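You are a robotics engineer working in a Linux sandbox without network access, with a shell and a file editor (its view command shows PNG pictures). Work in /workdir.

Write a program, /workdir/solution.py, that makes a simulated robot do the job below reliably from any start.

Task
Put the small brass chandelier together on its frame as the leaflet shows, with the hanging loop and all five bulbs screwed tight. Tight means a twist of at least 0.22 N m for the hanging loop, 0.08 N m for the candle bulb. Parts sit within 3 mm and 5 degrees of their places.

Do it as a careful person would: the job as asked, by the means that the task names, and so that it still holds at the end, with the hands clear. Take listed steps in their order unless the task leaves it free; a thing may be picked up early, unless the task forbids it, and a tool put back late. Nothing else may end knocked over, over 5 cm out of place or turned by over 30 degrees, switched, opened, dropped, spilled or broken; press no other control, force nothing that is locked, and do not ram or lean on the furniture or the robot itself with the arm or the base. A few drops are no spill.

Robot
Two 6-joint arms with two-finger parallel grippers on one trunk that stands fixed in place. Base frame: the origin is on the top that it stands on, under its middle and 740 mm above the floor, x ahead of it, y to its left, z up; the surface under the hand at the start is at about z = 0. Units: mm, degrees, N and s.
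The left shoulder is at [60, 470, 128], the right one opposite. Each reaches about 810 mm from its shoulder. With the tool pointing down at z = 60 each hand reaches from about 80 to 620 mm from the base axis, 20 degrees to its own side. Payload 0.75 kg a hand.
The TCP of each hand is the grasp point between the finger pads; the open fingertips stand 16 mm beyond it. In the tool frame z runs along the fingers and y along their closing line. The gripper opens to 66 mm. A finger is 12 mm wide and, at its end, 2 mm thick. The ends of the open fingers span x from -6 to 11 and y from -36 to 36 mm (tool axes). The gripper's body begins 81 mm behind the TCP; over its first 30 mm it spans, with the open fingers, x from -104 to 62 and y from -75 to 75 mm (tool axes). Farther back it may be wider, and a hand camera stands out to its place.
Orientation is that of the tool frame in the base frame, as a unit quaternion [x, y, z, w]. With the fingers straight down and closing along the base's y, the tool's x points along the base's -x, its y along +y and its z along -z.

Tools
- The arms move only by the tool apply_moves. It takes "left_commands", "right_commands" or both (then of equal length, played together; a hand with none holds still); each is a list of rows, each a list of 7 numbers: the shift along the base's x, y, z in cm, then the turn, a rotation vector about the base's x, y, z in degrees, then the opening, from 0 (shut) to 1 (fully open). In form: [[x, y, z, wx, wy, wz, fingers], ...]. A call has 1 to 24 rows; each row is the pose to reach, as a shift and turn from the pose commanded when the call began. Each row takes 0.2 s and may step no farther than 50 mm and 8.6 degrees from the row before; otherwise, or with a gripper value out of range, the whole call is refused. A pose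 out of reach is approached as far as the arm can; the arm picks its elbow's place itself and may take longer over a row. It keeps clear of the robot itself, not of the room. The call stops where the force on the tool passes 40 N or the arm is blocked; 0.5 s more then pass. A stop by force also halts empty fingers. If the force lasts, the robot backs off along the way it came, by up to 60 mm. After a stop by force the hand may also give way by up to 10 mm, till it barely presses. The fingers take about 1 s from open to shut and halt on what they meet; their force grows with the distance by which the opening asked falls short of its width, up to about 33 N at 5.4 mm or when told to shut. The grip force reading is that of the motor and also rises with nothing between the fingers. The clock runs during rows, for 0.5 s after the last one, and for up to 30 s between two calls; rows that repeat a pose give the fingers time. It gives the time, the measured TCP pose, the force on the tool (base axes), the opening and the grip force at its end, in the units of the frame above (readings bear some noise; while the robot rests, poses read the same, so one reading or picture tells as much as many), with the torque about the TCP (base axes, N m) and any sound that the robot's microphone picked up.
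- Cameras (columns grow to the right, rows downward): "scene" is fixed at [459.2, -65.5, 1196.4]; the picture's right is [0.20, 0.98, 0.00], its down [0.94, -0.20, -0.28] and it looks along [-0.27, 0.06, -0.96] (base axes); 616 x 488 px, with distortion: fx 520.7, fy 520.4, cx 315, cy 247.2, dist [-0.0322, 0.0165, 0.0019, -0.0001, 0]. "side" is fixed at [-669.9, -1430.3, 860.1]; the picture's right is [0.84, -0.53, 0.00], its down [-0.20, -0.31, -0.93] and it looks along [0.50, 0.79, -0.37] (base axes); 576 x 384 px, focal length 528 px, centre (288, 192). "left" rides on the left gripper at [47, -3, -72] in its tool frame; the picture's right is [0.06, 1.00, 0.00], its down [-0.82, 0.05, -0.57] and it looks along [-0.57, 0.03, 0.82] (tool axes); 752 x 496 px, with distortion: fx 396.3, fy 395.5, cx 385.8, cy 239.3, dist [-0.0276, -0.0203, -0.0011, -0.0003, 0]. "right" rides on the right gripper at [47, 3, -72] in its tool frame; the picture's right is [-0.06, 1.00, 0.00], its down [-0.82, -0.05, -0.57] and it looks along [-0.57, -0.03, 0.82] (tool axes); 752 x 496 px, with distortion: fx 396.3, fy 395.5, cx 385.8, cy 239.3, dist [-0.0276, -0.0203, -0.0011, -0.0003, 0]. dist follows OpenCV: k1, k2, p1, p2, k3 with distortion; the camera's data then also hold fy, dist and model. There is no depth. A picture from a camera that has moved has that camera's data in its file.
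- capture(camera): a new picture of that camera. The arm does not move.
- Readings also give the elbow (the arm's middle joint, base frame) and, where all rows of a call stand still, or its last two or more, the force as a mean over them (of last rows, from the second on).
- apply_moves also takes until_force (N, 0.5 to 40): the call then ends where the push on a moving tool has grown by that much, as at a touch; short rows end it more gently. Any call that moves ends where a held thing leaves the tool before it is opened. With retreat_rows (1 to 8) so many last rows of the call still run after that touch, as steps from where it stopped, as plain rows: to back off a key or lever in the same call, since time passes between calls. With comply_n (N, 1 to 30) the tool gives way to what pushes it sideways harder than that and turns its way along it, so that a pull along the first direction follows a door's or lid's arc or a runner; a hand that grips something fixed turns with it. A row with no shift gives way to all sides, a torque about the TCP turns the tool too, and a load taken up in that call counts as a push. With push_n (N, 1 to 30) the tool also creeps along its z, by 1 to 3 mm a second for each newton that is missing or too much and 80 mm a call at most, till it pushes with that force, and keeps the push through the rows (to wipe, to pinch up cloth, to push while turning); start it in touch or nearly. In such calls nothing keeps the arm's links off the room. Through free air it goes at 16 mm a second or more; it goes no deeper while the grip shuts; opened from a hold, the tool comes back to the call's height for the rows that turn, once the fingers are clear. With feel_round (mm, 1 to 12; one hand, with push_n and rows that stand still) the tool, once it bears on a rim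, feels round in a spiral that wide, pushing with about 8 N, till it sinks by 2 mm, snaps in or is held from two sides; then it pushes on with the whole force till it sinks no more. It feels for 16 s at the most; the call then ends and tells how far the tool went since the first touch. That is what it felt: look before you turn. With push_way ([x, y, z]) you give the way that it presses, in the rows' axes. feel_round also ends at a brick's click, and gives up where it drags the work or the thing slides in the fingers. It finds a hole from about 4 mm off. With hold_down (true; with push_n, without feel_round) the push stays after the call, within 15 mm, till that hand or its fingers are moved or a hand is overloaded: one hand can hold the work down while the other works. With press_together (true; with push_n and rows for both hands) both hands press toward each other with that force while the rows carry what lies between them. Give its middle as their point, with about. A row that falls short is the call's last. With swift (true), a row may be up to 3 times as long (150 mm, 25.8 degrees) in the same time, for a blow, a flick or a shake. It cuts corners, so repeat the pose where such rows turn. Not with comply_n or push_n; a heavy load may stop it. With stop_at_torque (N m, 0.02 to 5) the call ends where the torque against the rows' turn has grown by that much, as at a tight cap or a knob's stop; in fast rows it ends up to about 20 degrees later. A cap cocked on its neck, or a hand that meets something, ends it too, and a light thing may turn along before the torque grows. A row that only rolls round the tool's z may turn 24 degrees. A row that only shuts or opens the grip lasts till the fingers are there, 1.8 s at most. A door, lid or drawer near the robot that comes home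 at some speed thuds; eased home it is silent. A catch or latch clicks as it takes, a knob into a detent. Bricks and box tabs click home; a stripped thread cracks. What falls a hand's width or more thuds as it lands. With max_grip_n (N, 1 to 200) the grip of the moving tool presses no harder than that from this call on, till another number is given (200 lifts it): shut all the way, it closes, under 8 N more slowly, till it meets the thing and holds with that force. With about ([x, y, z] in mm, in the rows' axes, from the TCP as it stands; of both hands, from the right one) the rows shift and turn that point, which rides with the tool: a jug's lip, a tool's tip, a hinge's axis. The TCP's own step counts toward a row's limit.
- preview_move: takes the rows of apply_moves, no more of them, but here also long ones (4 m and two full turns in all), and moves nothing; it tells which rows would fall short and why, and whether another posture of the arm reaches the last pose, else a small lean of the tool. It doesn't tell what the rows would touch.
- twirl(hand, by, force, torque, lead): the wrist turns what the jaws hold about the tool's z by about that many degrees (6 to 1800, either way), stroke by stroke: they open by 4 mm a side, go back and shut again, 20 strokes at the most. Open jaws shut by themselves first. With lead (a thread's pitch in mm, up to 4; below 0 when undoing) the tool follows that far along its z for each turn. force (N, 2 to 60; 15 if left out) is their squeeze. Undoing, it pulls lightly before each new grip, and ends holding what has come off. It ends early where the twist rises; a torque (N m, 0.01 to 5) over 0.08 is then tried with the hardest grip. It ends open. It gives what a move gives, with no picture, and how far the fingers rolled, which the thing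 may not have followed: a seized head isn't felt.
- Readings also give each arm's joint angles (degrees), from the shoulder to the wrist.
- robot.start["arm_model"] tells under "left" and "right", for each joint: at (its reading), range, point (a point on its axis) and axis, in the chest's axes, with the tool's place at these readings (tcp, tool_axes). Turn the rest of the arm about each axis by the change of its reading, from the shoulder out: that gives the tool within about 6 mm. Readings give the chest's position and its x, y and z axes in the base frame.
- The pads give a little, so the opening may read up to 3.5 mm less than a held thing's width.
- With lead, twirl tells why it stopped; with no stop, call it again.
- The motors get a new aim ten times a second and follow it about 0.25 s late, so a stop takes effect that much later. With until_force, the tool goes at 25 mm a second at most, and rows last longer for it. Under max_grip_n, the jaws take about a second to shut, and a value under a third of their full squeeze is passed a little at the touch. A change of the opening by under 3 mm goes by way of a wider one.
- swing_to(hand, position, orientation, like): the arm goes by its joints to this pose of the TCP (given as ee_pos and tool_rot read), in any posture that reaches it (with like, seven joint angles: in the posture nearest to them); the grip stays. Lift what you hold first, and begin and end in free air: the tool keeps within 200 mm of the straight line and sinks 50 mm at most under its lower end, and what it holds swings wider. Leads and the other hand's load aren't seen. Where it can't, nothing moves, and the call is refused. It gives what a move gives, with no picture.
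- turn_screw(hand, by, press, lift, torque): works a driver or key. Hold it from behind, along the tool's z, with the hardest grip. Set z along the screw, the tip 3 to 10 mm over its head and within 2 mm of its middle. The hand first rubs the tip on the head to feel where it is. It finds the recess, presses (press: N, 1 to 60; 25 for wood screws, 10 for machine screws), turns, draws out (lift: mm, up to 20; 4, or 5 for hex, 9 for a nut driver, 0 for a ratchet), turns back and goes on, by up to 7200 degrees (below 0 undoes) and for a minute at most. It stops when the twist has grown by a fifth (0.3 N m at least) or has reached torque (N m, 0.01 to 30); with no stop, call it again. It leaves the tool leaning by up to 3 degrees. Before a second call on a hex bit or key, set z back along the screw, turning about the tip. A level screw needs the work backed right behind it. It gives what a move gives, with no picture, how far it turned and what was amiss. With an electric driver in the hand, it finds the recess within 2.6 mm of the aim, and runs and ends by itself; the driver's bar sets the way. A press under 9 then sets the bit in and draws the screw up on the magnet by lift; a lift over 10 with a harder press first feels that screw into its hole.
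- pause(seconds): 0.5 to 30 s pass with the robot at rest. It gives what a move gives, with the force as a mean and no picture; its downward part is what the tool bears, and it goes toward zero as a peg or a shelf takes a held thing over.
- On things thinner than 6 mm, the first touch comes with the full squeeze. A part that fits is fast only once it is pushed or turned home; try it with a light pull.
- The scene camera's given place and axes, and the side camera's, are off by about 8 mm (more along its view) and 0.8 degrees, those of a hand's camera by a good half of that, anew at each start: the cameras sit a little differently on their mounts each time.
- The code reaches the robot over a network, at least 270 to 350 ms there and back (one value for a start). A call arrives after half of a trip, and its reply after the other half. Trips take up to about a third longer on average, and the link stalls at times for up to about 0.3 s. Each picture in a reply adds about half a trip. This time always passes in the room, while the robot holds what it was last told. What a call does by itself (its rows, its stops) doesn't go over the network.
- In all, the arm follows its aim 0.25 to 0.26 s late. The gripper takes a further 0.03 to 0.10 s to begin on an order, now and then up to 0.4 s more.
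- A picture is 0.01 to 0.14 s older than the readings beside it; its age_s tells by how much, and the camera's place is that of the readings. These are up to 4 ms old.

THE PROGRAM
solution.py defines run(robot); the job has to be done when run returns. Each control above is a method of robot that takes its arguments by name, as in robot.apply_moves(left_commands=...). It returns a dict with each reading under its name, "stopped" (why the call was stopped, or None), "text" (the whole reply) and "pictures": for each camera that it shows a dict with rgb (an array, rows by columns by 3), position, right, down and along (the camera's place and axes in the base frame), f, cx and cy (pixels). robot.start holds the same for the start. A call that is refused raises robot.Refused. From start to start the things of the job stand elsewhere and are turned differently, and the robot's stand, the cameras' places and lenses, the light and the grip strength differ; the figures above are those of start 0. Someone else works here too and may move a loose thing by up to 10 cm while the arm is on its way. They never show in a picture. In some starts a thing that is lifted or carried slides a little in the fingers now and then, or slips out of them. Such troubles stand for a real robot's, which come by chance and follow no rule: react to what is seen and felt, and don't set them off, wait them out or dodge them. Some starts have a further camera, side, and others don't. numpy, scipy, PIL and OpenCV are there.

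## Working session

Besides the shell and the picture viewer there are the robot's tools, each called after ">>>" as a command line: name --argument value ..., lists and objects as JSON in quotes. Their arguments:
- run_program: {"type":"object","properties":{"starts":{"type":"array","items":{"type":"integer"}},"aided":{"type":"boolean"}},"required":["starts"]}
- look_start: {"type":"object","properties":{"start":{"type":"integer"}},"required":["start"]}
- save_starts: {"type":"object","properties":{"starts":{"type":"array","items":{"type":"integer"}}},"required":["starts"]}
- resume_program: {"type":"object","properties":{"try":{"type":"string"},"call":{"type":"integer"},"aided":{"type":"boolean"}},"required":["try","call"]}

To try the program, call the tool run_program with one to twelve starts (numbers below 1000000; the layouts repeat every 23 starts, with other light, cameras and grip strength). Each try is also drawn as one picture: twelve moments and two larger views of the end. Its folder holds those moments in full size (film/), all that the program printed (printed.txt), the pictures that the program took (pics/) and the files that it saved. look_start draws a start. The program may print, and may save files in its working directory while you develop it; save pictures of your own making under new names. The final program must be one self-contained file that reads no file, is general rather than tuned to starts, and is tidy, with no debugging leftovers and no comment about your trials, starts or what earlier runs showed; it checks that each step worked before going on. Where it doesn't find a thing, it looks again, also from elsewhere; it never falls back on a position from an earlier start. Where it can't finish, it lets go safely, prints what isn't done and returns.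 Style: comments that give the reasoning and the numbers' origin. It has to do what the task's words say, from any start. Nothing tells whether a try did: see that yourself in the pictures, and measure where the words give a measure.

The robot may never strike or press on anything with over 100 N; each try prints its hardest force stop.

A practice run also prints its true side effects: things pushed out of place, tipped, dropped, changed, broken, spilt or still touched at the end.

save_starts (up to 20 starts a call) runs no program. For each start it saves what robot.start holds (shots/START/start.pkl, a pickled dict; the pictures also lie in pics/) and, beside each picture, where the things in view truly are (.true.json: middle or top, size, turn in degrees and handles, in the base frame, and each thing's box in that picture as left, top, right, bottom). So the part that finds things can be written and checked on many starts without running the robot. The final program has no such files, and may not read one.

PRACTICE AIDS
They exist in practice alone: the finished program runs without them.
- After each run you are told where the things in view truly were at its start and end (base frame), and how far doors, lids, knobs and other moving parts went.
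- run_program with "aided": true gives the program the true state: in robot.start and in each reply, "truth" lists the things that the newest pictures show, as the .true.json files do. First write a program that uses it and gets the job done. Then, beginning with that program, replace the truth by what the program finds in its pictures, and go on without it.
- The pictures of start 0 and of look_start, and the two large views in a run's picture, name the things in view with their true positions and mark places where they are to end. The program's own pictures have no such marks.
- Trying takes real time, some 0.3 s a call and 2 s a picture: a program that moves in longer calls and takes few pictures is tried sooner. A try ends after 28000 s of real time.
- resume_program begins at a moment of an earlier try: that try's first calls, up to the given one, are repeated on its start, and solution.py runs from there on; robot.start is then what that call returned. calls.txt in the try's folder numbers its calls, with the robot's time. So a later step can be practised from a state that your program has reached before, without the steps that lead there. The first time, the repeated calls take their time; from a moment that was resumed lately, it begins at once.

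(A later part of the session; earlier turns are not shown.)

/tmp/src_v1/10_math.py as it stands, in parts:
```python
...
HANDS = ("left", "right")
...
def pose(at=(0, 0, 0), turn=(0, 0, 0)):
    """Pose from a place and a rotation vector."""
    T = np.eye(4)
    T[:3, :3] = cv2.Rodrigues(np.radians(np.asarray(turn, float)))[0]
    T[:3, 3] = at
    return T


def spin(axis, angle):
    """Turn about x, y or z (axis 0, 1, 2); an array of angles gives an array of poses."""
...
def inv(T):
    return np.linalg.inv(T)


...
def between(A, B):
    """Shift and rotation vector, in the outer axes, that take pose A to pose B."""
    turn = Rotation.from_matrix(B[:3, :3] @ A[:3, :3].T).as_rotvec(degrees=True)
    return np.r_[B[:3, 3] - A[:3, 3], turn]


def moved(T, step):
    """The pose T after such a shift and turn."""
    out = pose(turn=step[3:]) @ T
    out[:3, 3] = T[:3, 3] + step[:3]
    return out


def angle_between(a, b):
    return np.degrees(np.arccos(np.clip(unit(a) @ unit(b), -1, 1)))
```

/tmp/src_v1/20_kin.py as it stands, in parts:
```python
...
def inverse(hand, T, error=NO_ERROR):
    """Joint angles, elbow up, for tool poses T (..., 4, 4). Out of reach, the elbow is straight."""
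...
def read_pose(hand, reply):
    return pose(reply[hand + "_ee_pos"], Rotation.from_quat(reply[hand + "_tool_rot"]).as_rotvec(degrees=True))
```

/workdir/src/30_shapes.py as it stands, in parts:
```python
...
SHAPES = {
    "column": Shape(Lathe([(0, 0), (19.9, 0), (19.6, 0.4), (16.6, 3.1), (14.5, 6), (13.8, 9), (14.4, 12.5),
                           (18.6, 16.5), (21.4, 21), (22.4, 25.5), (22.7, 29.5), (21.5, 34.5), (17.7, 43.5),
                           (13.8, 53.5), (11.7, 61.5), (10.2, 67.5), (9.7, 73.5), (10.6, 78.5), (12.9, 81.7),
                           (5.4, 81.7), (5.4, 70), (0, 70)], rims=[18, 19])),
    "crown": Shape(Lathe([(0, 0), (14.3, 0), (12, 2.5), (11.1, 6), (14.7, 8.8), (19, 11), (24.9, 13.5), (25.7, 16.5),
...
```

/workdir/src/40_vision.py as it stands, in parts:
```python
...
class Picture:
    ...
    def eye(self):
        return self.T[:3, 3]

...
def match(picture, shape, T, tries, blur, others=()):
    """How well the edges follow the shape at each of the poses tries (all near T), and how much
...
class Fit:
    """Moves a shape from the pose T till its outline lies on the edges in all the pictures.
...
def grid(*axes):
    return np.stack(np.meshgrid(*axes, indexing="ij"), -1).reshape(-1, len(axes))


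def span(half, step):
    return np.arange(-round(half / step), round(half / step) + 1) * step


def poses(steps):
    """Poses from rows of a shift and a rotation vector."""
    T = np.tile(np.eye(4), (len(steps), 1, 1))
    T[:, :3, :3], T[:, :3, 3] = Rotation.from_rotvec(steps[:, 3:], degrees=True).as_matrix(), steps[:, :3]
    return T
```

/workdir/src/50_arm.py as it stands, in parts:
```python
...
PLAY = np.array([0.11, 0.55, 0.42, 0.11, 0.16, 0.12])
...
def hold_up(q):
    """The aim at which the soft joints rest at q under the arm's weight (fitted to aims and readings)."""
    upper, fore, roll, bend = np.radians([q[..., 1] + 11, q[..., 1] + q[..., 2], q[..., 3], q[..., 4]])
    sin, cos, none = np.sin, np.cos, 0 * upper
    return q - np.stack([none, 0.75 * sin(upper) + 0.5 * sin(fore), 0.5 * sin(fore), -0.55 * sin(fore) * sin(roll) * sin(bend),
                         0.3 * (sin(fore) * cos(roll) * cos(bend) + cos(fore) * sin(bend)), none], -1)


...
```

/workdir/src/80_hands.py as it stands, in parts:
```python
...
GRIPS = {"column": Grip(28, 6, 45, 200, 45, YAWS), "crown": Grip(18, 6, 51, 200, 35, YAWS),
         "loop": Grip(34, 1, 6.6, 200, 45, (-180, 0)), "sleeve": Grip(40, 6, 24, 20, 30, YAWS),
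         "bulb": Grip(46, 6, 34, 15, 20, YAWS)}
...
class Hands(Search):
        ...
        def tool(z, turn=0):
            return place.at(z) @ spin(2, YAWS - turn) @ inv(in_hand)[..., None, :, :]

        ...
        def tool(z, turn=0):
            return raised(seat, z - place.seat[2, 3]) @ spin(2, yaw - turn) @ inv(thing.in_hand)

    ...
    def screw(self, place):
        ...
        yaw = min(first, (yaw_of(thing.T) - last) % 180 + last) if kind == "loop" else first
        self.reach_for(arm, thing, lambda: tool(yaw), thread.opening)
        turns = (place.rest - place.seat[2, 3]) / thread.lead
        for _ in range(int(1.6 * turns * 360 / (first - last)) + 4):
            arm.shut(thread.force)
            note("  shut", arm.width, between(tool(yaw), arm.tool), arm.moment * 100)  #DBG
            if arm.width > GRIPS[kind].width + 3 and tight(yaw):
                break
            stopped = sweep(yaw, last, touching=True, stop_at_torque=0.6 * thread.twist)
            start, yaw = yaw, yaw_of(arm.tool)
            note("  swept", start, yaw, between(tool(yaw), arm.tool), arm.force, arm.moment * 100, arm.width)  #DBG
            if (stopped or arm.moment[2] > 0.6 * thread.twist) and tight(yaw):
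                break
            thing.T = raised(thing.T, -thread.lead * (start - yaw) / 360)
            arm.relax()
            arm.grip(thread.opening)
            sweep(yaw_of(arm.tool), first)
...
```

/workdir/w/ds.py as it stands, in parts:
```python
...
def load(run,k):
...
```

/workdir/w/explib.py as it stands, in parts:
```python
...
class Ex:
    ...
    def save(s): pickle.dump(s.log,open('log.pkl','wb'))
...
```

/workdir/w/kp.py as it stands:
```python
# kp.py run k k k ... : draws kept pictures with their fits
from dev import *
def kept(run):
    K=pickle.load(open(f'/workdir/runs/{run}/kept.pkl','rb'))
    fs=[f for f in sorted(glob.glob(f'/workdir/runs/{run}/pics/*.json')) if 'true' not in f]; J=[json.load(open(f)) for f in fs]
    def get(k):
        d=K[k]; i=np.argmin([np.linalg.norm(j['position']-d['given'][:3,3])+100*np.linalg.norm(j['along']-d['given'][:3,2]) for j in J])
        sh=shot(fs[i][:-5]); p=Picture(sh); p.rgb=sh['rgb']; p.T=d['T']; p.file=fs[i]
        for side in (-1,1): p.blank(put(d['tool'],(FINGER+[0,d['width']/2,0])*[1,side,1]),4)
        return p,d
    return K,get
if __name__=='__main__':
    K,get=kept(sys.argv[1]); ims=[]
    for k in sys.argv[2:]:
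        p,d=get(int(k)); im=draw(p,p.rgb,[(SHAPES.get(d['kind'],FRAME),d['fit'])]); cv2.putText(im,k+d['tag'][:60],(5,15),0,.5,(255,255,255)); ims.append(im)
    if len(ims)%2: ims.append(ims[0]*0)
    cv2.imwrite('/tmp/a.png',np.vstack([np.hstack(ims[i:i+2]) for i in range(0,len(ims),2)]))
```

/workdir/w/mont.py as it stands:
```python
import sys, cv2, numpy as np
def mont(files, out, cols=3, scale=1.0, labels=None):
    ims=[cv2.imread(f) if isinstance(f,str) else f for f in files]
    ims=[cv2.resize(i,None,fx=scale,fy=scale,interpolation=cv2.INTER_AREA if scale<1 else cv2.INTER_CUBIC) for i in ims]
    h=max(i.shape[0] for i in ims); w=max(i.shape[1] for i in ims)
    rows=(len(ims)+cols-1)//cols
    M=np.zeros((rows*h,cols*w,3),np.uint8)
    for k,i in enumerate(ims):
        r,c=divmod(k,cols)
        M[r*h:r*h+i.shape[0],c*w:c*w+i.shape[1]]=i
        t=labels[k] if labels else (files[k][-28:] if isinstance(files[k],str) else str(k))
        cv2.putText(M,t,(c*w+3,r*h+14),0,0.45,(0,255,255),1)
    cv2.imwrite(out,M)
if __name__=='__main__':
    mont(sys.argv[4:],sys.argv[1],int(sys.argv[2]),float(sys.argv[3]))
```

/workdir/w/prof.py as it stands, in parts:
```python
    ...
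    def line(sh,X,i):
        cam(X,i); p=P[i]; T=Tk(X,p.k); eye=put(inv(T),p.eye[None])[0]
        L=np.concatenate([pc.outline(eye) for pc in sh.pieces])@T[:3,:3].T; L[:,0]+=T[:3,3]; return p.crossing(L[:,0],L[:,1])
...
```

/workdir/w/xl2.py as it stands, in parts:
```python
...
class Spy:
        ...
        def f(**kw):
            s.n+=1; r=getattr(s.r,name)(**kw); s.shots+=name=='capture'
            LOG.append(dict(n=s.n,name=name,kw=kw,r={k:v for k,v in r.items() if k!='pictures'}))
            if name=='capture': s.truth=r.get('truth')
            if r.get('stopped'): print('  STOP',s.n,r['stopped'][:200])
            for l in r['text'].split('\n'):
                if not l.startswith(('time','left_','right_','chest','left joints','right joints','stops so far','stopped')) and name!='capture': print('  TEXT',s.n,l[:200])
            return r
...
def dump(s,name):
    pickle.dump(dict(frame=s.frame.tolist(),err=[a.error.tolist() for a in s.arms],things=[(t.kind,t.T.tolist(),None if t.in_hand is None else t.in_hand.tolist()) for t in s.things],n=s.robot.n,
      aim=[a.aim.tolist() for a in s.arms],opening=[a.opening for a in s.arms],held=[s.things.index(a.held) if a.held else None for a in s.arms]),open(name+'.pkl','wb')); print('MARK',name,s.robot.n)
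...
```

View /tmp/a.png

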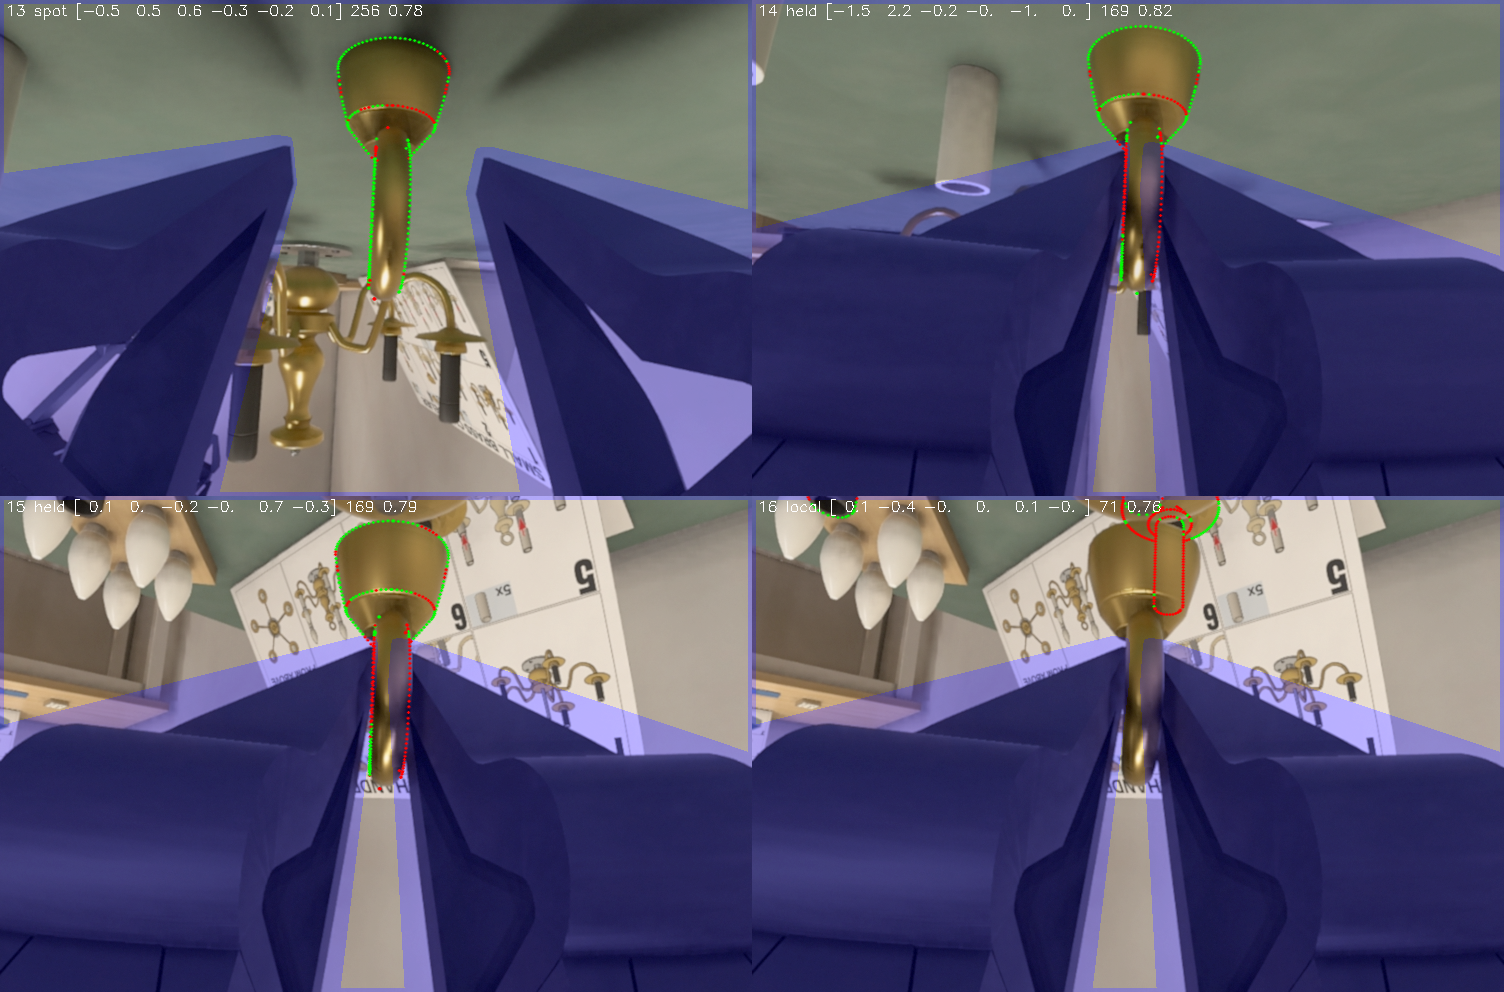

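View /tmp/b.png

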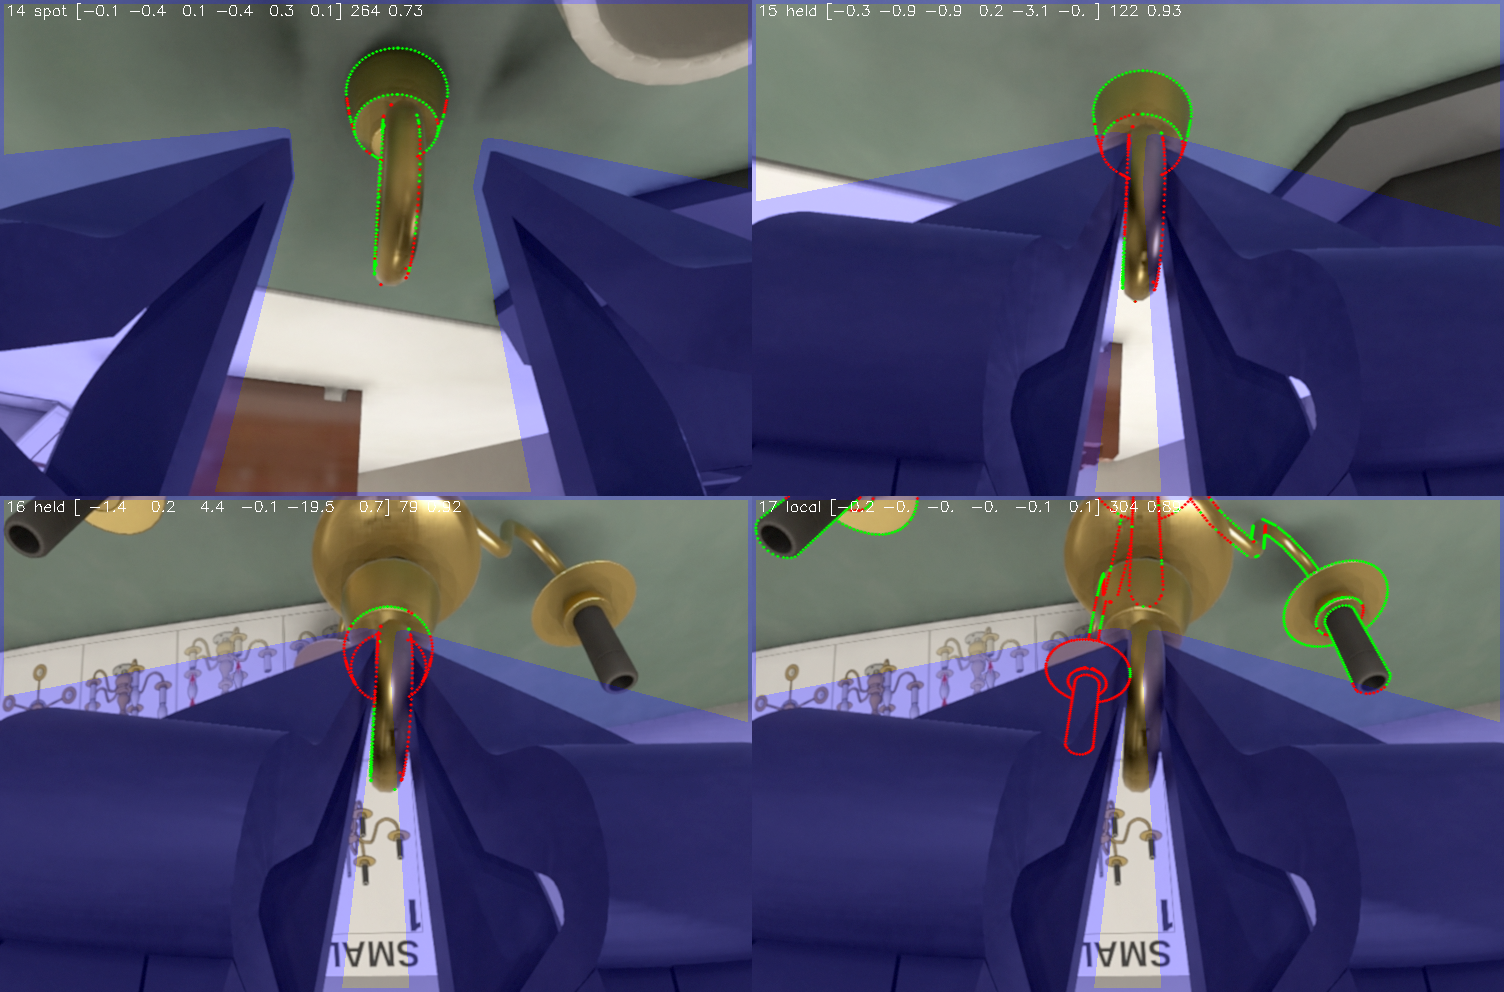

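```bash
cd /workdir/w; export OMP_NUM_THREADS=1; cat dev.py | head -30; cat > /tmp/f1.py <<'E'
import sys; sys.path.insert(0,'/workdir/w')
from dev import *
def data(run):
    L=pickle.load(open(f'/workdir/runs/{run}/log.pkl','rb')); out={h:[] for h in HANDS}
    for h in HANDS:
        C=np.eye(4); seg=0; qp=None; S=np.zeros(3); R=np.eye(4)
        for e in L:
            r=e['r']; rows=e['kw'].get(h+'_commands')
            if not rows: continue
            T=read_pose(h,r); q=inverse(h,T)
            path=[]
            for row_ in rows:
                st=np.array(row_[:6])*[10,10,10,1,1,1]; path.append((S+st[:3],pose(turn=st[3:])@R))
            S,R=path[-1]
            bad=r['stopped'] or 'out of reach' in r['text'] or 'push_n' in e['kw']
            if bad: seg+=1; S=np.zeros(3); R=np.eye(4); continue
            out[h].append(dict(n=e['n'],seg=seg,S=S,R=R,path=path,q=q,T=T,F=np.array(r[h+'_wrist_force']),o=rows[-1][6],kw=e['kw']))
    return out
if __name__=='__main__':
  for run in ['030_start1%d'%i for i in (2,3,5)]+['030_start2','030_start7','030_start9']:
    D=data(run)
    for h in HANDS:
        d=[x for x in D[h] if x['seg']==0 and x['o']>0.3]
        if len(d)<15: continue
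        q=np.array([x['q'] for x in d])
        def aims(z):
            C0=moved(d[0]['T'],np.r_[-d[0]['S'],0,0,0]); C0[:3,:3]=d[0]['R'][:3,:3].T@C0[:3,:3]; C0=moved(C0,z)
            A=np.array([x['R'] for x in d])@C0; A[:,:3,3]=C0[:3,3]+np.array([x['S'] for x in d]); return inverse(h,A)
        dq=np.r_[np.zeros((1,6)),np.diff(q,axis=0)]; sg=np.sign(dq)*(abs(dq)>0.15)
        def res(z):
            return ((aims(z[:6])-hold_up(q)-sg*z[6:])*(sg!=0)).ravel()
        z=least_squares(res,np.r_[np.zeros(6),PLAY],loss='soft_l1',f_scale=0.1).x
        r=res(z).reshape(-1,6)
        print(run,h,len(d),'play',np.round(z[6:],2).tolist(),'mad',[round(1.48*np.median(abs(r[sg[:,j]!=0,j])),2) for j in range(6)])
E
python3 /tmp/f1.py
```

```text
import pickle,sys,json,glob,os,time; sys.path.insert(0,'/workdir/w')
from mont import mont
for _f in sorted(glob.glob('/workdir/src/[0-9]*.py')): exec(compile(open(_f).read(),_f,'exec'))
np.set_printoptions(precision=2,suppress=True,linewidth=220)
def shot(f):
    d=json.load(open(f+'.json')); d['rgb']=cv2.imread(f+'.png')[...,::-1].copy(); return d
def draw(pic,rgb,items,s=1,gamma=.7,others=()):
    im=(255*(rgb[...,::-1]/255)**gamma).astype(np.uint8); im[pic.free<.5]=(im[pic.free<.5]*[1,.8,.8]+[50,0,0]).clip(0,255)
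    im=cv2.resize(im,None,fx=s,fy=s,interpolation=cv2.INTER_CUBIC)
    for shape,T in items:
        X,t=pic.outline(shape,T,others,4)
        if not len(X): continue
        u,n=pic.crossing(X,t); k=(abs(u-300).max(1)<500); u=u[k]; n=n[k]
        if not len(u): continue
        d,st=pic.edges(u,n,3)
        for p,dd,ss in zip(u,d,st): cv2.circle(im,tuple(np.round(((p+.5)*s-.5)*16).astype(int)),14,(0,255,0) if abs(dd)<1.2 and ss>3 else (0,0,255),-1,cv2.LINE_AA,4)
    return im
def truth(start):
    T={}
    for f in glob.glob(f'/workdir/shots/{start%23}/pics/*.true.json'):
        for x in json.load(open(f))['things']: T[(x['name'],tuple(x['centre']))]=x
    return list(T.values())
NAMES={'brass column':'column','brass crown':'crown','candle sleeve':'sleeve','candle bulb':'bulb','hanging loop':'loop'}
def note(*a,**k): pass
030_start12 left 68 play [0.07, 0.58, 0.47, 0.11, 0.16, 0.13] mad [np.float64(0.24), np.float64(0.36), np.float64(0.47), np.float64(0.15), np.float64(0.36), np.float64(0.26)]
030_start12 right 41 play [-0.04, 0.62, 0.26, 0.07, 0.15, 0.12] mad [np.float64(0.22), np.float64(0.31), np.float64(0.26), np.float64(0.17), np.float64(0.32), np.float64(0.25)]
030_start13 left 20 play [0.09, 0.54, 0.31, 0.13, 0.27, 0.22] mad [np.float64(0.17), np.float64(0.26), np.float64(0.22), np.float64(0.16), np.float64(0.27), np.float64(0.31)]
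030_start13 right 69 play [0.1, 0.35, 0.29, 0.1, 0.06, 0.15] mad [np.float64(0.19), np.float64(0.48), np.float64(0.43), np.float64(0.18), np.float64(0.27), np.float64(0.26)]
030_start15 left 47 play [0.07, 0.49, 0.38, 0.17, 0.21, 0.21] mad [np.float64(0.17), np.float64(0.41), np.float64(0.2), np.float64(0.13), np.float64(0.23), np.float64(0.22)]
030_start15 right 27 play [0.09, 0.54, 0.34, 0.14, 0.1, 0.17] mad [np.float64(0.27), np.float64(0.3), np.float64(0.2), np.float64(0.17), np.float64(0.24), np.float64(0.17)]
030_start2 left 28 play [0.12, 0.63, 0.44, 0.15, 0.25, 0.13] mad [np.float64(0.16), np.float64(0.22), np.float64(0.18), np.float64(0.15), np.float64(0.12), np.float64(0.2)]
030_start2 right 43 play [0.09, 0.33, 0.33, 0.17, 0.14, 0.14] mad [np.float64(0.11), np.float64(0.44), np.float64(0.39), np.float64(0.17), np.float64(0.21), np.float64(0.21)]
030_start7 left 45 play [0.15, 0.48, 0.35, 0.14, 0.14, 0.19] mad [np.float64(0.32), np.float64(0.28), np.float64(0.31), np.float64(0.13), np.float64(0.38), np.float64(0.3)]
030_start7 right 76 play [0.12, 0.4, 0.35, 0.14, 0.02, 0.05] mad [np.float64(0.28), np.float64(0.71), np.float64(0.77), np.float64(0.23), np.float64(0.51), np.float64(0.36)]
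030_start9 left 32 play [0.12, 0.47, 0.13, 0.07, 0.15, 0.16] mad [np.float64(0.28), np.float64(0.25), np.float64(0.45), np.float64(0.17), np.float64(0.29), np.float64(0.44)]
030_start9 right 21 play [0.32, 0.59, 0.49, 0.09, 0.07, 0.15] mad [np.float64(0.31), np.float64(0.42), np.float64(0.34), np.float64(0.17), np.float64(0.43), np.float64(0.47)]
```

```bash
cd /workdir/w; export OMP_NUM_THREADS=1; cat > /tmp/f2.py <<'E'
import sys; sys.path.insert(0,'/tmp'); sys.path.insert(0,'/workdir/w')
from f1 import *
rows=[]
for ri,run in enumerate(['030_start1%d'%i for i in (2,3,5)]+['030_start2','030_start7','030_start9']):
    D=data(run)
    for h in HANDS:
        d=D[h]
        for a,b,c in zip(d,d[1:],d[2:]):
            if not a['seg']==b['seg']==c['seg']: continue
            rw=np.array(c['kw'][h+'_commands'][-1][:6])*[10,10,10,1,1,1]
            if np.linalg.norm(rw[:3])>25 or np.linalg.norm(rw[3:])>4 or np.linalg.norm(rw)<0.1 or c['o']!=b['o'] or 'stop_at_torque' in c['kw']: continue
            if abs(c['F']).max()>6 or abs(b['F']).max()>6: continue
            da=inverse(h,moved(b['T'],rw))-b['q']
            rows.append(np.r_[ri,h=='left',da,c['q']-b['q'],b['q']-a['q'],b['q']])
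R=np.array(rows); print(R.shape)
im=np.full((800,1500,3),255,np.uint8)
for j in range(6):
    x0,y0=(j%3)*500+250,(j//3)*400+200; s=70
    cv2.line(im,(x0-240,y0),(x0+240,y0),(200,200,200)); cv2.line(im,(x0,y0-190),(x0,y0+190),(200,200,200)); cv2.line(im,(x0-190,y0+190),(x0+190,y0-190),(200,200,200))
    for t in (-2,-1,1,2): cv2.circle(im,(x0+t*s,y0),2,(0,0,0),-1); cv2.circle(im,(x0,y0+t*s),2,(0,0,0),-1)
    for r in R:
        da,dq,pv=r[2+j],r[8+j],r[14+j]
        if abs(da)>3.3 or abs(dq)>2.7: continue
        col=(0,160,0) if abs(pv)<0.15 else (0,0,255) if pv>0 else (255,0,0)
        cv2.circle(im,(int(x0+da*s),int(y0-dq*s)),2,col,-1)
    cv2.putText(im,f'j{j+1}',(x0-230,y0-170),0,.7,(0,0,0))
cv2.imwrite('/tmp/a.png',im); np.save('/tmp/R.npy',R)
E
python3 /tmp/f2.py
```

```text
(1069, 26)
```

View /tmp/a.png

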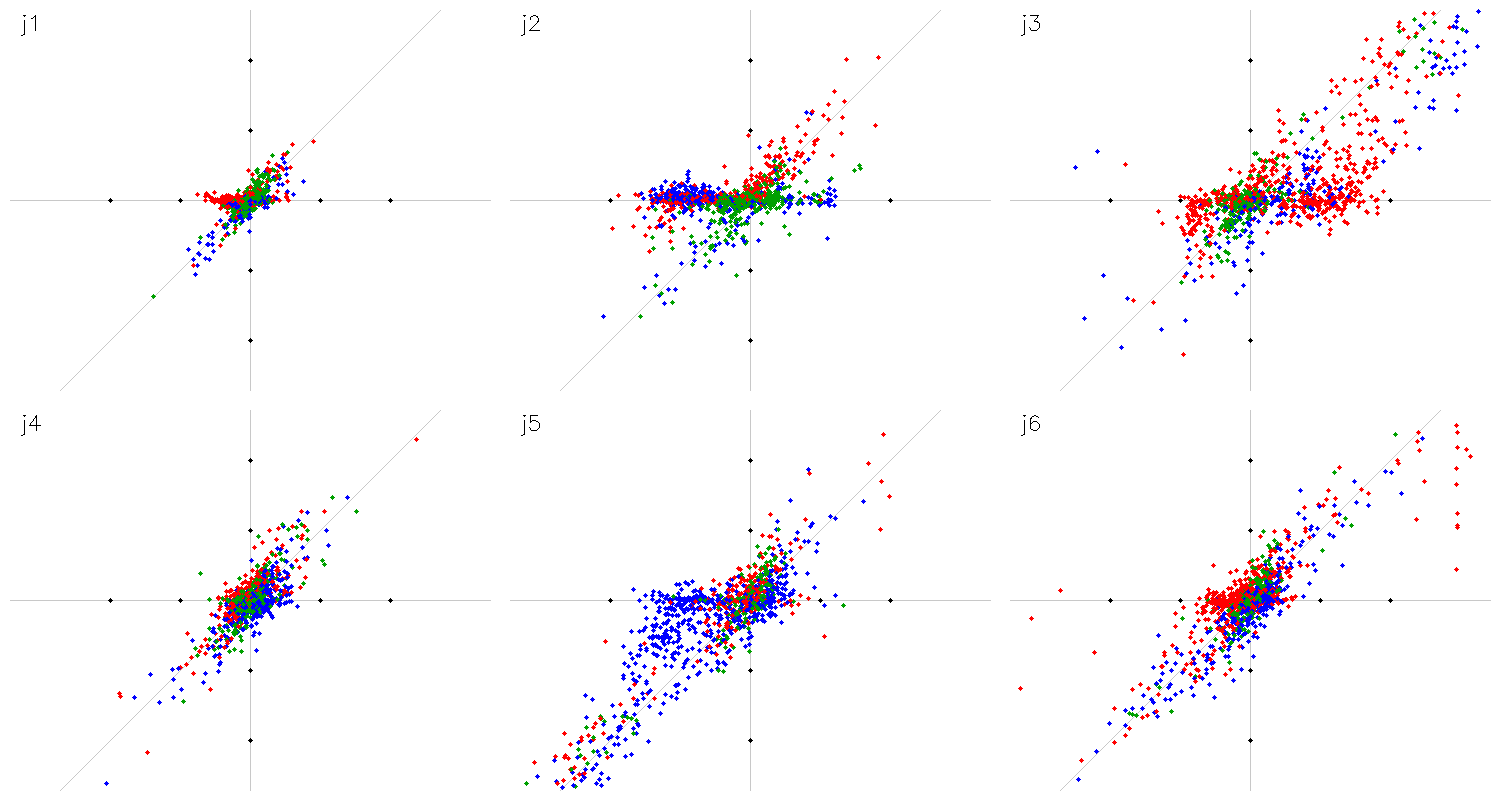

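```bash
cd /workdir; for r in 030_start2 030_start7 030_start9 030_start13 029_start1; do echo $r; python3 - $r <<'E'
import re,sys,numpy as np
out=''
for l in open(f'/workdir/runs/{sys.argv[1]}/printed.txt'):
    v=re.findall(r'\[([^\]]*)\]',l)
    if ' GRIP ' in l: out=l.split('GRIP')[1].split('[')[0]
    if ' stroke ' in l: out+=' '.join(l.split()[2:])+': '
    if 'STOP' in l: out+='!'
    if ' swept ' in l: out+=' %d'%float(v[2].split()[2])
    if '   try ' in l: out+=('(' if l.split()[2]=='3' else ',')+'%d'%float(v[0].split()[2])
    if 'DONE' in l and ':' in out: print(out, '  z',v[0].split()[2])
E
done; grep -h "pulled\|turned" runs/030_start{2,7,9,13}/printed.txt | cut -c1-100 | head -50
```

```text
030_start2
 hanging loop left 165.0 left 15.0 45:  12 10 9 10 13 10 1 11 14 15 10 10! -7(33,47,59   z -0.1
 bulb 1 left 172.5 left -30.0 10:  3 8 3 6 3 3! -13(15,24,43   z 0.6
 bulb 2 left 330.0 left -7.5 0:  3 1 0! -5(25,45   z -0.1
 bulb 3 right 157.5 right 150.0 20:  10 5 6 3 4 7 10! -14(34,55   z 0.4
 bulb 4 right 322.5 right 52.5 0:  -1 3 0! -15(14,40,43   z -0.3
 bulb 5 right 330.0 right -30.0 0:  3 -1 1! -16(17,14,20,14,23! -16(17,18,41,44   z -0.
030_start7
 hanging loop left 165.0 left 15.0 45:  11 8 10 11 14 12 16 9 13 12 13 9! -9(22,53,62   z 0.8
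 bulb 1 right 187.5 left -22.5 10:  1 6 7 3 7! -10(20,36,33   z 0.6
 bulb 2 right 330.0 left 0.0 0:  5 4 6! -1(34,56   z -0.3
 bulb 3 right 157.5 right 150.0 20:  6 7 5 8 8 6 15(16,19,20,20,40! -14(18,35,42   z 0.2
 bulb 4 right 315.0 right 52.5 0:  2 -2 2! -16(17,26,57   z -0.5
 bulb 5 right 330.0 right -22.5 0:  3 5 -2! -12(13,31,55   z -0.2
030_start9
 hanging loop left 157.5 left 15.0 45:  10 7 13 8 10 9 9 14 15 8 10 11! -7(18,31,38,47,48   z 0.
 bulb 1 left 157.5 left -7.5 45:  11 12 11 13 10 9 12! -7(20,53,51   z -0.2
 bulb 2 right 330.0 left 0.0 0:  1 1 3! -13(19,20,20,18,30! -15(17,20,40,45   z -0.3
 bulb 3 right 120.0 right 135.0 30:  2 4 6 7 4 6 5 8 6! 6(12,60,57   z 0.5
 bulb 4 right 330.0 left -90.0 0:  3 3 4! -11(16,14,21,18,20! -15(15,36,47   z -0.2
 bulb 5 right 330.0 right -37.5 0:  2 0 3! -14(29,43   z -0.1
030_start13
 hanging loop left 165.0 left 15.0 45:  10 7 8 7 9 8 11 11 10 9 6 9! -6(25,51,83   z -0.1
 bulb 1 left 180.0 left -22.5 10:  3 9 6 -2 5 6! -17(21,20,28,41   z 0.1
 bulb 2 right 337.5 left 0.0 0:  7 5 2! -16(19,24,43   z -0.1
 bulb 3 right 150.0 right 142.5 20:  4 3 8 6 11 4 6! -15(15,15,22,31,45   z -0.6
 bulb 4 right 330.0 right 60.0 0:  0 1 1! -12(16,15,54,70   z -0.2
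 bulb 5 right 330.0 right -30.0 0:  7 5 0! -15(15,19,49,63   z -0.2
029_start1
 hanging loop left 165.0 left 15.0 45:  8 9 11 12 9 7 7 10 11 13 11 10! 3(21,53,59   z -0.3
 bulb 1 right 180.0 left -22.5 10:  1 2 3 4 4 11! -15(19,15,18,28,35   z 0.4
 bulb 2 right 330.0 left 0.0 0:  3 6 1! -17(17,16,33,52   z -0.5
 bulb 3 right 165.0 right 135.0 10:  11 3 2 9 7 5! -19(14,19,34,47   z 0.
 bulb 4 right 330.0 right 60.0 0:  5 4 4! 2(45,55   z -0.3
 bulb 5 right 330.0 right -30.0 0:  0 4 5! -14(13,17,22,35,49   z -0.3
153    turned [ 1.5  1.2 -3.2] tilt [-1.4 -0.4] F [ 4.3 -3.3  9. ] w 5.6 
154    pulled [ 0.9  2.3 -2.9] tilt [-0.6 -1.5] F [ 7.5 -8.3 -3.2] w 5.5 
403    turned [ 1.5  1.3 -7.2] tilt [-0.3  0.4] F [-3.3  2.2 -4.6] w 32.1 
404    pulled [ 0.7  2.  -6.9] tilt [ 0.8 -0.5] F [ -1.9   0.7 -16.1] w 32.1 
495    turned [-0.6 -1.7 -9.8] tilt [0.  0.6] F [-2.3 -0.1 -0.6] w 33.2 
496    pulled [ 1.6  0.9 -3.2] tilt [0.3 0.1] F [-0.7 -0.6 -1.6] w 33.2 
507    turned [  2.5  -0.4 -10. ] tilt [-0.2  0.4] F [-0.2  1.6 -2.5] w 32.9 
508    pulled [ 3.4  1.9 -7.5] tilt [-0.2 -0.6] F [  4.6  -6.2 -18.1] w 32.5 
573    turned [ 0.4  0.  -7.3] tilt [-0.2 -0.3] F [-5.3 -6.6  2. ] w 32.2 
574    pulled [-0.7 -0.9 -7.1] tilt [1.  0.8] F [-3.2 -4.4 -9.4] w 32.2 
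659    turned [ 0.8  0.3 -6.7] tilt [-0.5 -0.7] F [ 0.9 -4.2 -0.7] w 33.1 
660    pulled [ 0.2 -1.4 -6.4] tilt [0.1 0.9] F [  1.1   0.2 -14. ] w 32.9 
732    turned [ 1.3  0.1 -7.3] tilt [-0.2 -0.3] F [-2.9 -5.9  7. ] w 31.8 
733    pulled [ 0.6 -0.8 -7.2] tilt [0.3 1. ] F [  1.   -1.7 -12.7] w 31.8 
162    turned [-0.7 -0.  -2.1] tilt [-1.2 -0.4] F [-3.6 10.2 10.9] w 5.9 
163    pulled [-1.   0.5 -1.7] tilt [-0.6 -1.6] F [ 0.5  7.1 -3.1] w 5.9 
419    turned [-0.1  0.1 -7.5] tilt [ 0.2 -0.4] F [-2.5 -5.8 -2.6] w 32.2 
420    pulled [-1.  -0.6 -7.3] tilt [1.  0.4] F [  0.5  -2.6 -10.2] w 32.2 
504    turned [-0.2  0.5 -7.5] tilt [ 0.2 -0.4] F [ 0.5 -3.  -1.4] w 31.8 
505    pulled [-0.9 -0.4 -7.3] tilt [0.9 0.7] F [  2.1  -1.4 -10.5] w 32.1 
581    turned [-0.2  0.5 -7. ] tilt [-0.5 -0.5] F [-1.7 -4.1 -0.3] w 32.9 
582    pulled [-1.1 -0.3 -6.7] tilt [0.4 0.5] F [  1.1  -0.3 -11.7] w 32.9 
674    turned [-0.7  0.6 -7.1] tilt [ 0.  -0.7] F [-0.7 -4.8  4. ] w 31.9 
675    pulled [-1.2 -0.6 -6.8] tilt [0.4 0.9] F [  0.3  -2.1 -11.4] w 31.9 
750    turned [-0.6  1.2 -6.9] tilt [-0.4 -0.3] F [-2.  -2.7  2.6] w 32.2 
751    pulled [-1.8  0.5 -6.3] tilt [0.8 0.7] F [  2.5   1.5 -17.1] w 32.1 
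139    turned [ 3.5  0.3 -2. ] tilt [-2.3  0.7] F [ 3.7 -6.1  5.8] w 5.8 
140    pulled [ 3.1  0.7 -1.8] tilt [-1.6 -0.4] F [  5.6 -11.8  -4.4] w 5.9 
413    turned [ 3.5 -0.7 -8.1] tilt [-0.2  0.3] F [ 0.9 -3.4 -1.1] w 32.2 
414    pulled [ 3.2  0.3 -7.7] tilt [ 0.1 -0.7] F [  0.6  -4.7 -10.8] w 32.2 
507    turned [ 0.7  0.2 -6.9] tilt [ 0.  -0.5] F [-1.8 -5.9  1.1] w 33.0 
508    pulled [ 0.2 -0.6 -6.9] tilt [0.6 0.6] F [-0.4 -3.8 -7.4] w 33.0 
593    turned [ 0.1 -0.4 -6.7] tilt [-0.3 -0.5] F [-4.4 -5.5  2.3] w 32.0 
594    pulled [-0.8 -0.8 -6.8] tilt [0.6 0.2] F [ 0.5 -2.2 -8.9] w 32.0 
696    turned [-0.5 -0.4 -6.4] tilt [-0.1 -0.2] F [-2.  -7.1  1.8] w 32.7 
697    pulled [-0.7 -1.5 -6.2] tilt [0.2 1.2] F [ -0.3  -2.9 -11.1] w 32.7 
790    turned [ 0.8  0.7 -9.1] tilt [-0.3 -0.5] F [-1.4 -3.8  0. ] w 32.4 
791    pulled [ 0.1 -0.2 -8.9] tilt [0.3 0.5] F [  2.5   0.8 -13.7] w 32.2 
150    turned [-0.1 -0.9 -1.2] tilt [-1.6  0.2] F [  7.3 -11.7   8.1] w 6.0 
151    pulled [-1.9  1.3  0.8] tilt [-0.4 -1.5] F [  7.9 -11.   -7.2] w 6.0 
404    turned [-1.3 -0.9 -6.4] tilt [0.2 0.2] F [ 0.3 -1.3  2.7] w 31.6 
405    pulled [-3.7  1.2 -3.9] tilt [ 1.2 -0.3] F [  5.4  -5.5 -15.6] w 31.9 
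493    turned [ 0.1  0.  -7.1] tilt [-0.3 -0.2] F [ 0.6 -2.6 -4.3] w 32.4 
494    pulled [-0.3 -1.1 -7. ] tilt [0.2 1.2] F [ 0.7 -4.6 -7.1] w 32.3 
567    turned [ 0.1  0.  -7.2] tilt [-0.2  0.1] F [-5.  -5.6  0.9] w 32.2 
568    pulled [-0.5 -0.9 -7.1] tilt [0.6 0.9] F [  0.   -0.9 -11.2] w 32.3 
663    turned [ 0.1  0.4 -6.6] tilt [-0.1 -0.6] F [ 0.1 -4.9  3.2] w 32.8 
664    pulled [-0.3 -0.6 -6.4] tilt [0.3 0.5] F [  0.7   0.4 -10.4] w 32.8 
736    turned [ 0.2  0.3 -7.2] tilt [-0.5 -0.3] F [-2.3 -4.8  3.8] w 32.8 
737    pulled [-0.7 -0.6 -6.6] tilt [0.9 0.7] F [  2.3   0.9 -14.9] w 32.7 
```

```bash
cd /workdir/w; export OMP_NUM_THREADS=1; cat /tmp/t3.py; grep -h " held " ../runs/030_start*/printed.txt | awk '{print}' | cut -c1-130 | python3 -c "
import sys,re
for l in sys.stdin:
    v=re.findall(r'\[([^\]]*)\]',l); s=list(map(float,v[0].split())); sh=float(l.split(']')[1].split()[1])
    if max(map(abs,s[3:]))>3.5 or max(map(abs,s[:3]))>3 or sh<0.72: print(l.rstrip())
"
```

```text
import sys; sys.path.insert(0,'/workdir/w')
from fake import *
import dev; dev.note=lambda *a,**k: print('  ',*[round(x,2) if isinstance(x,float) else x for x in a])
# plans all grips and strokes on the true layouts
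for st in map(int,sys.argv[1:]):
    s=Job(Fake(st)); s.frame=pose([350 if st in(9,12) else 300,10,0]); s.floor=0
    for t in truth(st):
        k=NAMES.get(t['name'],t['name'].split()[-1]); c=np.array(t['centre']); yaw=t.get('yaw',t.get('turn'))
        if abs(c[1])>540 or k not in SHAPES: continue
        if t.get('tilt',0)>45: T=pose([c[0],c[1],12],[0,0,yaw])@spin(1,90)@pose([0,0,-29])
        else: T=pose([c[0],c[1],8 if k=='bulb' else 0],[0,0,yaw])
        s.things.append(Thing(k,T))
    print(st,s.missing()); t0=time.time()
    for pl in s.places():
        try:
            a,t,_,g=s.choose_grip(pl); t.place=pl; pl.thing=t; t.T=pl.seat
            if pl.kind in THREADS: s.choose_stroke(pl)
        except Trouble as e: print('  !!!!',pl.name,e)
    print('time',time.time()-t0)
69  held [ 0.4  0.  -0.3 -0.1  0.1  0.6] 208 0.17 [k2] est-truth [-0.7  2.4 44.2] tilt 1
89  held [-1.3  0.6 -0.8  0.  -5.  -0.4] 208 0.87 [k5] est-truth [ 1.7 -2.9 -0.7] tilt 3
136  held [-0.1 -0.3 -1.4  0.5 -0.9 -0.5] 162 0.65 [k17] est-truth [ 2.4 -2.1 -1.7] tilt 0
140  held [-0.3 -0.2  1.1 -0.2  0.3  0.5] 152 0.69 [k18] est-truth [ 1.1 -2.6 -1.6] tilt 3Traceback (most recent call last):
  File "<string>", line 4, in <module>
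    v=re.findall(r'\[([^\]]*)\]',l); s=list(map(float,v[0].split())); sh=float(l.split(']')[1].split()[1])
                                                      ~^^^
IndexError: list index out of range
```

```bash
cd /workdir/w; export OMP_NUM_THREADS=1; cat > /tmp/h1.py <<'E'
import sys,re; sys.path.insert(0,'/workdir/w')
from kp import *
rng=np.random.default_rng(0); OUT=[]
for run in sys.argv[2:]:
    K,get=kept(run); cnt={}
    for k,d in enumerate(K):
        if not d['tag'].startswith(' held'): continue
        kind=d['kind']; cnt[kind]=cnt.get(kind,0)+1
        if cnt[kind]>4: continue
        p,d=get(k); shape=SHAPES[kind]; tool=d['tool']; pivot=tool@pose([1,0,GRIPS[kind].depth])
        sl=np.array(list(map(float,re.findall(r'\[([^\]]*)\]',d['tag'])[0].split())))
        ref=d['fit']
        if run=='030_start13' and k==2: continue
        if run=='030_start15' and k==16: ref=pivot@inv(pose(sl[:3],sl[3:]))@spin(1,5)@inv(pivot)@ref
        for t in range(3):
            pert=np.r_[rng.uniform(-6,6),rng.uniform(-1,1),rng.uniform(-6,6),0,rng.uniform(-15,15),rng.uniform(-1,1)]*(t>0)
            guess=pivot@pose(pert[:3],pert[3:])@inv(pivot)@ref
            shifts=pivot@poses(grid(span(7.5,1.5),span(3,0.75),span(7.5,1.5),[0],[0],[0]))@inv(pivot)
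            starts=[shifts[match(p,shape,T,shifts@T,2.5)[0].argmax()]@T for T in pivot@spin(1,span(20,4))@inv(pivot)@guess]
            fits=[Fit([p],shape,T,pivot,[3,1.5,3,1,2,3],(8,6,4,3,3)) for T in [guess,*starts]]
            OUT.append(dict(run=run,k=k,t=t,kind=kind,F=[(f.hits,f.seen,np.linalg.norm(between(np.eye(4),inv(pivot)@f.T@inv(guess)@pivot)),np.linalg.norm((f.T-ref)[:3,3]),angle_between(f.T[:3,2],ref[:3,2])) for f in fits]))
pickle.dump(OUT,open(sys.argv[1],'wb'))
E
(python3 /tmp/h1.py /tmp/h1a.pkl 030_start15 030_start12 030_start2 030_start7 029_start7 &  python3 /tmp/h1.py /tmp/h1b.pkl 030_start9 030_start13 029_start1 ; wait) 2>&1 | tail -5
cat > /tmp/h2.py <<'E'
import pickle,numpy as np
O=pickle.load(open('/tmp/h1a.pkl','rb'))+pickle.load(open('/tmp/h1b.pkl','rb'))
def ev(name,f,show=False):
    res={}
    for o in O:
        F=np.array(o['F']); b=F[f(F).argmax()]; bad=b[3]>2 or b[4]>4
        res.setdefault(o['kind'],[]).append(bad)
        if show and bad: print('   ',o['run'],o['k'],o['t'],o['kind'],b.round(1).tolist(),'best',F[(F[:,3]+F[:,4]/2).argmin()].round(1).tolist())
    print(name,{k:f'{sum(v)}/{len(v)}' for k,v in res.items()})
ev('share',lambda F:F[:,0]/np.maximum(F[:,1],1)-0.012*F[:,2])
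for m in (0,0.3,0.6,1):
  for c in (0,0.5,1,2): ev(f'm{m} c{c}',lambda F:F[:,0]-m*(F[:,1]-F[:,0])-c*F[:,2])
ev('x',lambda F:F[:,0]-.5*(F[:,1]-F[:,0])-1*F[:,2],True)
E
python3 /tmp/h2.py
```

```text
share {'column': '0/42', 'crown': '0/42', 'loop': '10/45', 'sleeve': '1/60', 'bulb': '2/60'}
m0 c0 {'column': '0/42', 'crown': '0/42', 'loop': '6/45', 'sleeve': '7/60', 'bulb': '6/60'}
m0 c0.5 {'column': '0/42', 'crown': '0/42', 'loop': '6/45', 'sleeve': '7/60', 'bulb': '3/60'}
m0 c1 {'column': '0/42', 'crown': '0/42', 'loop': '6/45', 'sleeve': '7/60', 'bulb': '4/60'}
m0 c2 {'column': '0/42', 'crown': '0/42', 'loop': '7/45', 'sleeve': '8/60', 'bulb': '3/60'}
m0.3 c0 {'column': '0/42', 'crown': '0/42', 'loop': '5/45', 'sleeve': '7/60', 'bulb': '6/60'}
m0.3 c0.5 {'column': '0/42', 'crown': '0/42', 'loop': '6/45', 'sleeve': '7/60', 'bulb': '5/60'}
m0.3 c1 {'column': '0/42', 'crown': '0/42', 'loop': '6/45', 'sleeve': '7/60', 'bulb': '4/60'}
m0.3 c2 {'column': '0/42', 'crown': '0/42', 'loop': '7/45', 'sleeve': '7/60', 'bulb': '2/60'}
m0.6 c0 {'column': '0/42', 'crown': '0/42', 'loop': '5/45', 'sleeve': '6/60', 'bulb': '6/60'}
m0.6 c0.5 {'column': '0/42', 'crown': '0/42', 'loop': '5/45', 'sleeve': '6/60', 'bulb': '5/60'}
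m0.6 c1 {'column': '0/42', 'crown': '0/42', 'loop': '6/45', 'sleeve': '6/60', 'bulb': '5/60'}
m0.6 c2 {'column': '0/42', 'crown': '0/42', 'loop': '8/45', 'sleeve': '6/60', 'bulb': '2/60'}
m1 c0 {'column': '0/42', 'crown': '0/42', 'loop': '5/45', 'sleeve': '6/60', 'bulb': '6/60'}
m1 c0.5 {'column': '0/42', 'crown': '0/42', 'loop': '5/45', 'sleeve': '6/60', 'bulb': '5/60'}
m1 c1 {'column': '0/42', 'crown': '0/42', 'loop': '6/45', 'sleeve': '6/60', 'bulb': '4/60'}
m1 c2 {'column': '0/42', 'crown': '0/42', 'loop': '8/45', 'sleeve': '6/60', 'bulb': '2/60'}
    030_start15 16 1 loop [106.0, 140.0, 10.9, 6.9, 5.2] best [105.0, 153.0, 12.5, 4.2, 3.4]
    030_start15 16 2 loop [115.0, 138.0, 14.9, 3.4, 2.0] best [115.0, 138.0, 14.9, 3.4, 2.0]
    030_start2 18 1 loop [141.0, 182.0, 19.3, 0.5, 4.5] best [122.0, 178.0, 16.7, 0.2, 2.1]
    030_start2 18 2 loop [126.0, 169.0, 8.0, 0.4, 4.1] best [123.0, 170.0, 5.5, 0.3, 0.6]
    030_start2 25 0 sleeve [182.0, 189.0, 5.8, 0.7, 4.9] best [88.0, 97.0, 0.7, 0.1, 0.5]
    030_start2 25 1 sleeve [180.0, 189.0, 4.6, 0.8, 5.0] best [96.0, 98.0, 3.3, 0.1, 0.8]
    030_start2 25 2 sleeve [178.0, 190.0, 13.2, 0.9, 4.9] best [97.0, 98.0, 7.3, 0.1, 0.4]
    030_start2 63 2 bulb [90.0, 170.0, 15.8, 3.7, 5.3] best [83.0, 179.0, 11.7, 0.9, 1.5]
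    030_start2 64 0 bulb [96.0, 198.0, 10.9, 2.5, 8.6] best [84.0, 182.0, 1.5, 1.3, 0.9]
    030_start2 64 1 bulb [98.0, 201.0, 17.3, 4.7, 13.2] best [79.0, 178.0, 6.2, 0.6, 0.7]
    030_start2 64 2 bulb [76.0, 143.0, 13.4, 16.4, 23.0] best [80.0, 182.0, 17.5, 0.8, 1.7]
    030_start7 14 2 loop [111.0, 147.0, 2.8, 0.9, 4.5] best [100.0, 131.0, 8.4, 0.3, 1.2]
    030_start7 23 0 sleeve [168.0, 203.0, 5.2, 0.8, 4.4] best [116.0, 122.0, 0.7, 0.1, 0.6]
    030_start7 23 1 sleeve [170.0, 203.0, 8.7, 0.8, 4.4] best [117.0, 122.0, 6.2, 0.1, 0.6]
    030_start7 23 2 sleeve [170.0, 204.0, 11.4, 0.7, 4.1] best [118.0, 122.0, 14.4, 0.2, 1.0]
    030_start13 18 2 loop [103.0, 142.0, 5.4, 2.8, 5.7] best [104.0, 152.0, 8.7, 0.4, 1.2]
x {'column': '0/42', 'crown': '0/42', 'loop': '6/45', 'sleeve': '6/60', 'bulb': '4/60'}
```

```bash
cd /workdir/w; export OMP_NUM_THREADS=1; grep -h "\[k25\]\|\[k24\]\|\[k63\]\|\[k64\]\|\[k18\]\|\[k17\]" ../runs/030_start2/printed.txt; grep -h "\[k23\]\|\[k22\]" ../runs/030_start7/printed.txt;  python3 kp.py 030_start2 24 25 63 64 17 18
```

```text
140  held [ 0.3  0.6 -0.   0.3  1.1  0.7] 153 0.8 [k17] est-truth [ 4.6 -0.7 -0.2] tilt 1
143  held [-0.7 -0.2  2.3 -0.2  3.3  0.6] 155 0.79 [k18] est-truth [ 4.7 -1.4 -2.2] tilt 1
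259  spot [-0.5 -0.6  0.2 -0.6  0.2 -0. ] 175 0.89 [k24] est-truth [ 4.4 -1.7 -1.2] tilt 0
264  held [ 2.2 -0.5 -1.8 -0.  -0.8  0.5] 97 0.96 [k25] est-truth [ 4.8 -1.6 -1.8] tilt 1
487  held [ 0.1 -0.2  5.5 -0.2 -3.9  1.3] 185 0.46 [k63] est-truth [ 4.4 -4.2 -6.9] tilt 5
490  held [-0.1 -0.2 -0.4 -0.1  0.4  0.4] 181 0.45 [k64] est-truth [ 6.2 -3.7 -6.8] tilt 6
277  held [ 0.5 -2.9 -2.5  0.  -3.5 -0.2] 117 0.97 [k22] est-truth [-3.6  1.6 -1.1] tilt 1
281  held [ 0.1 -0.1  0.5 -0.   1.   0.3] 122 0.96 [k23] est-truth [-3.6  1.5 -1.4] tilt 5
```

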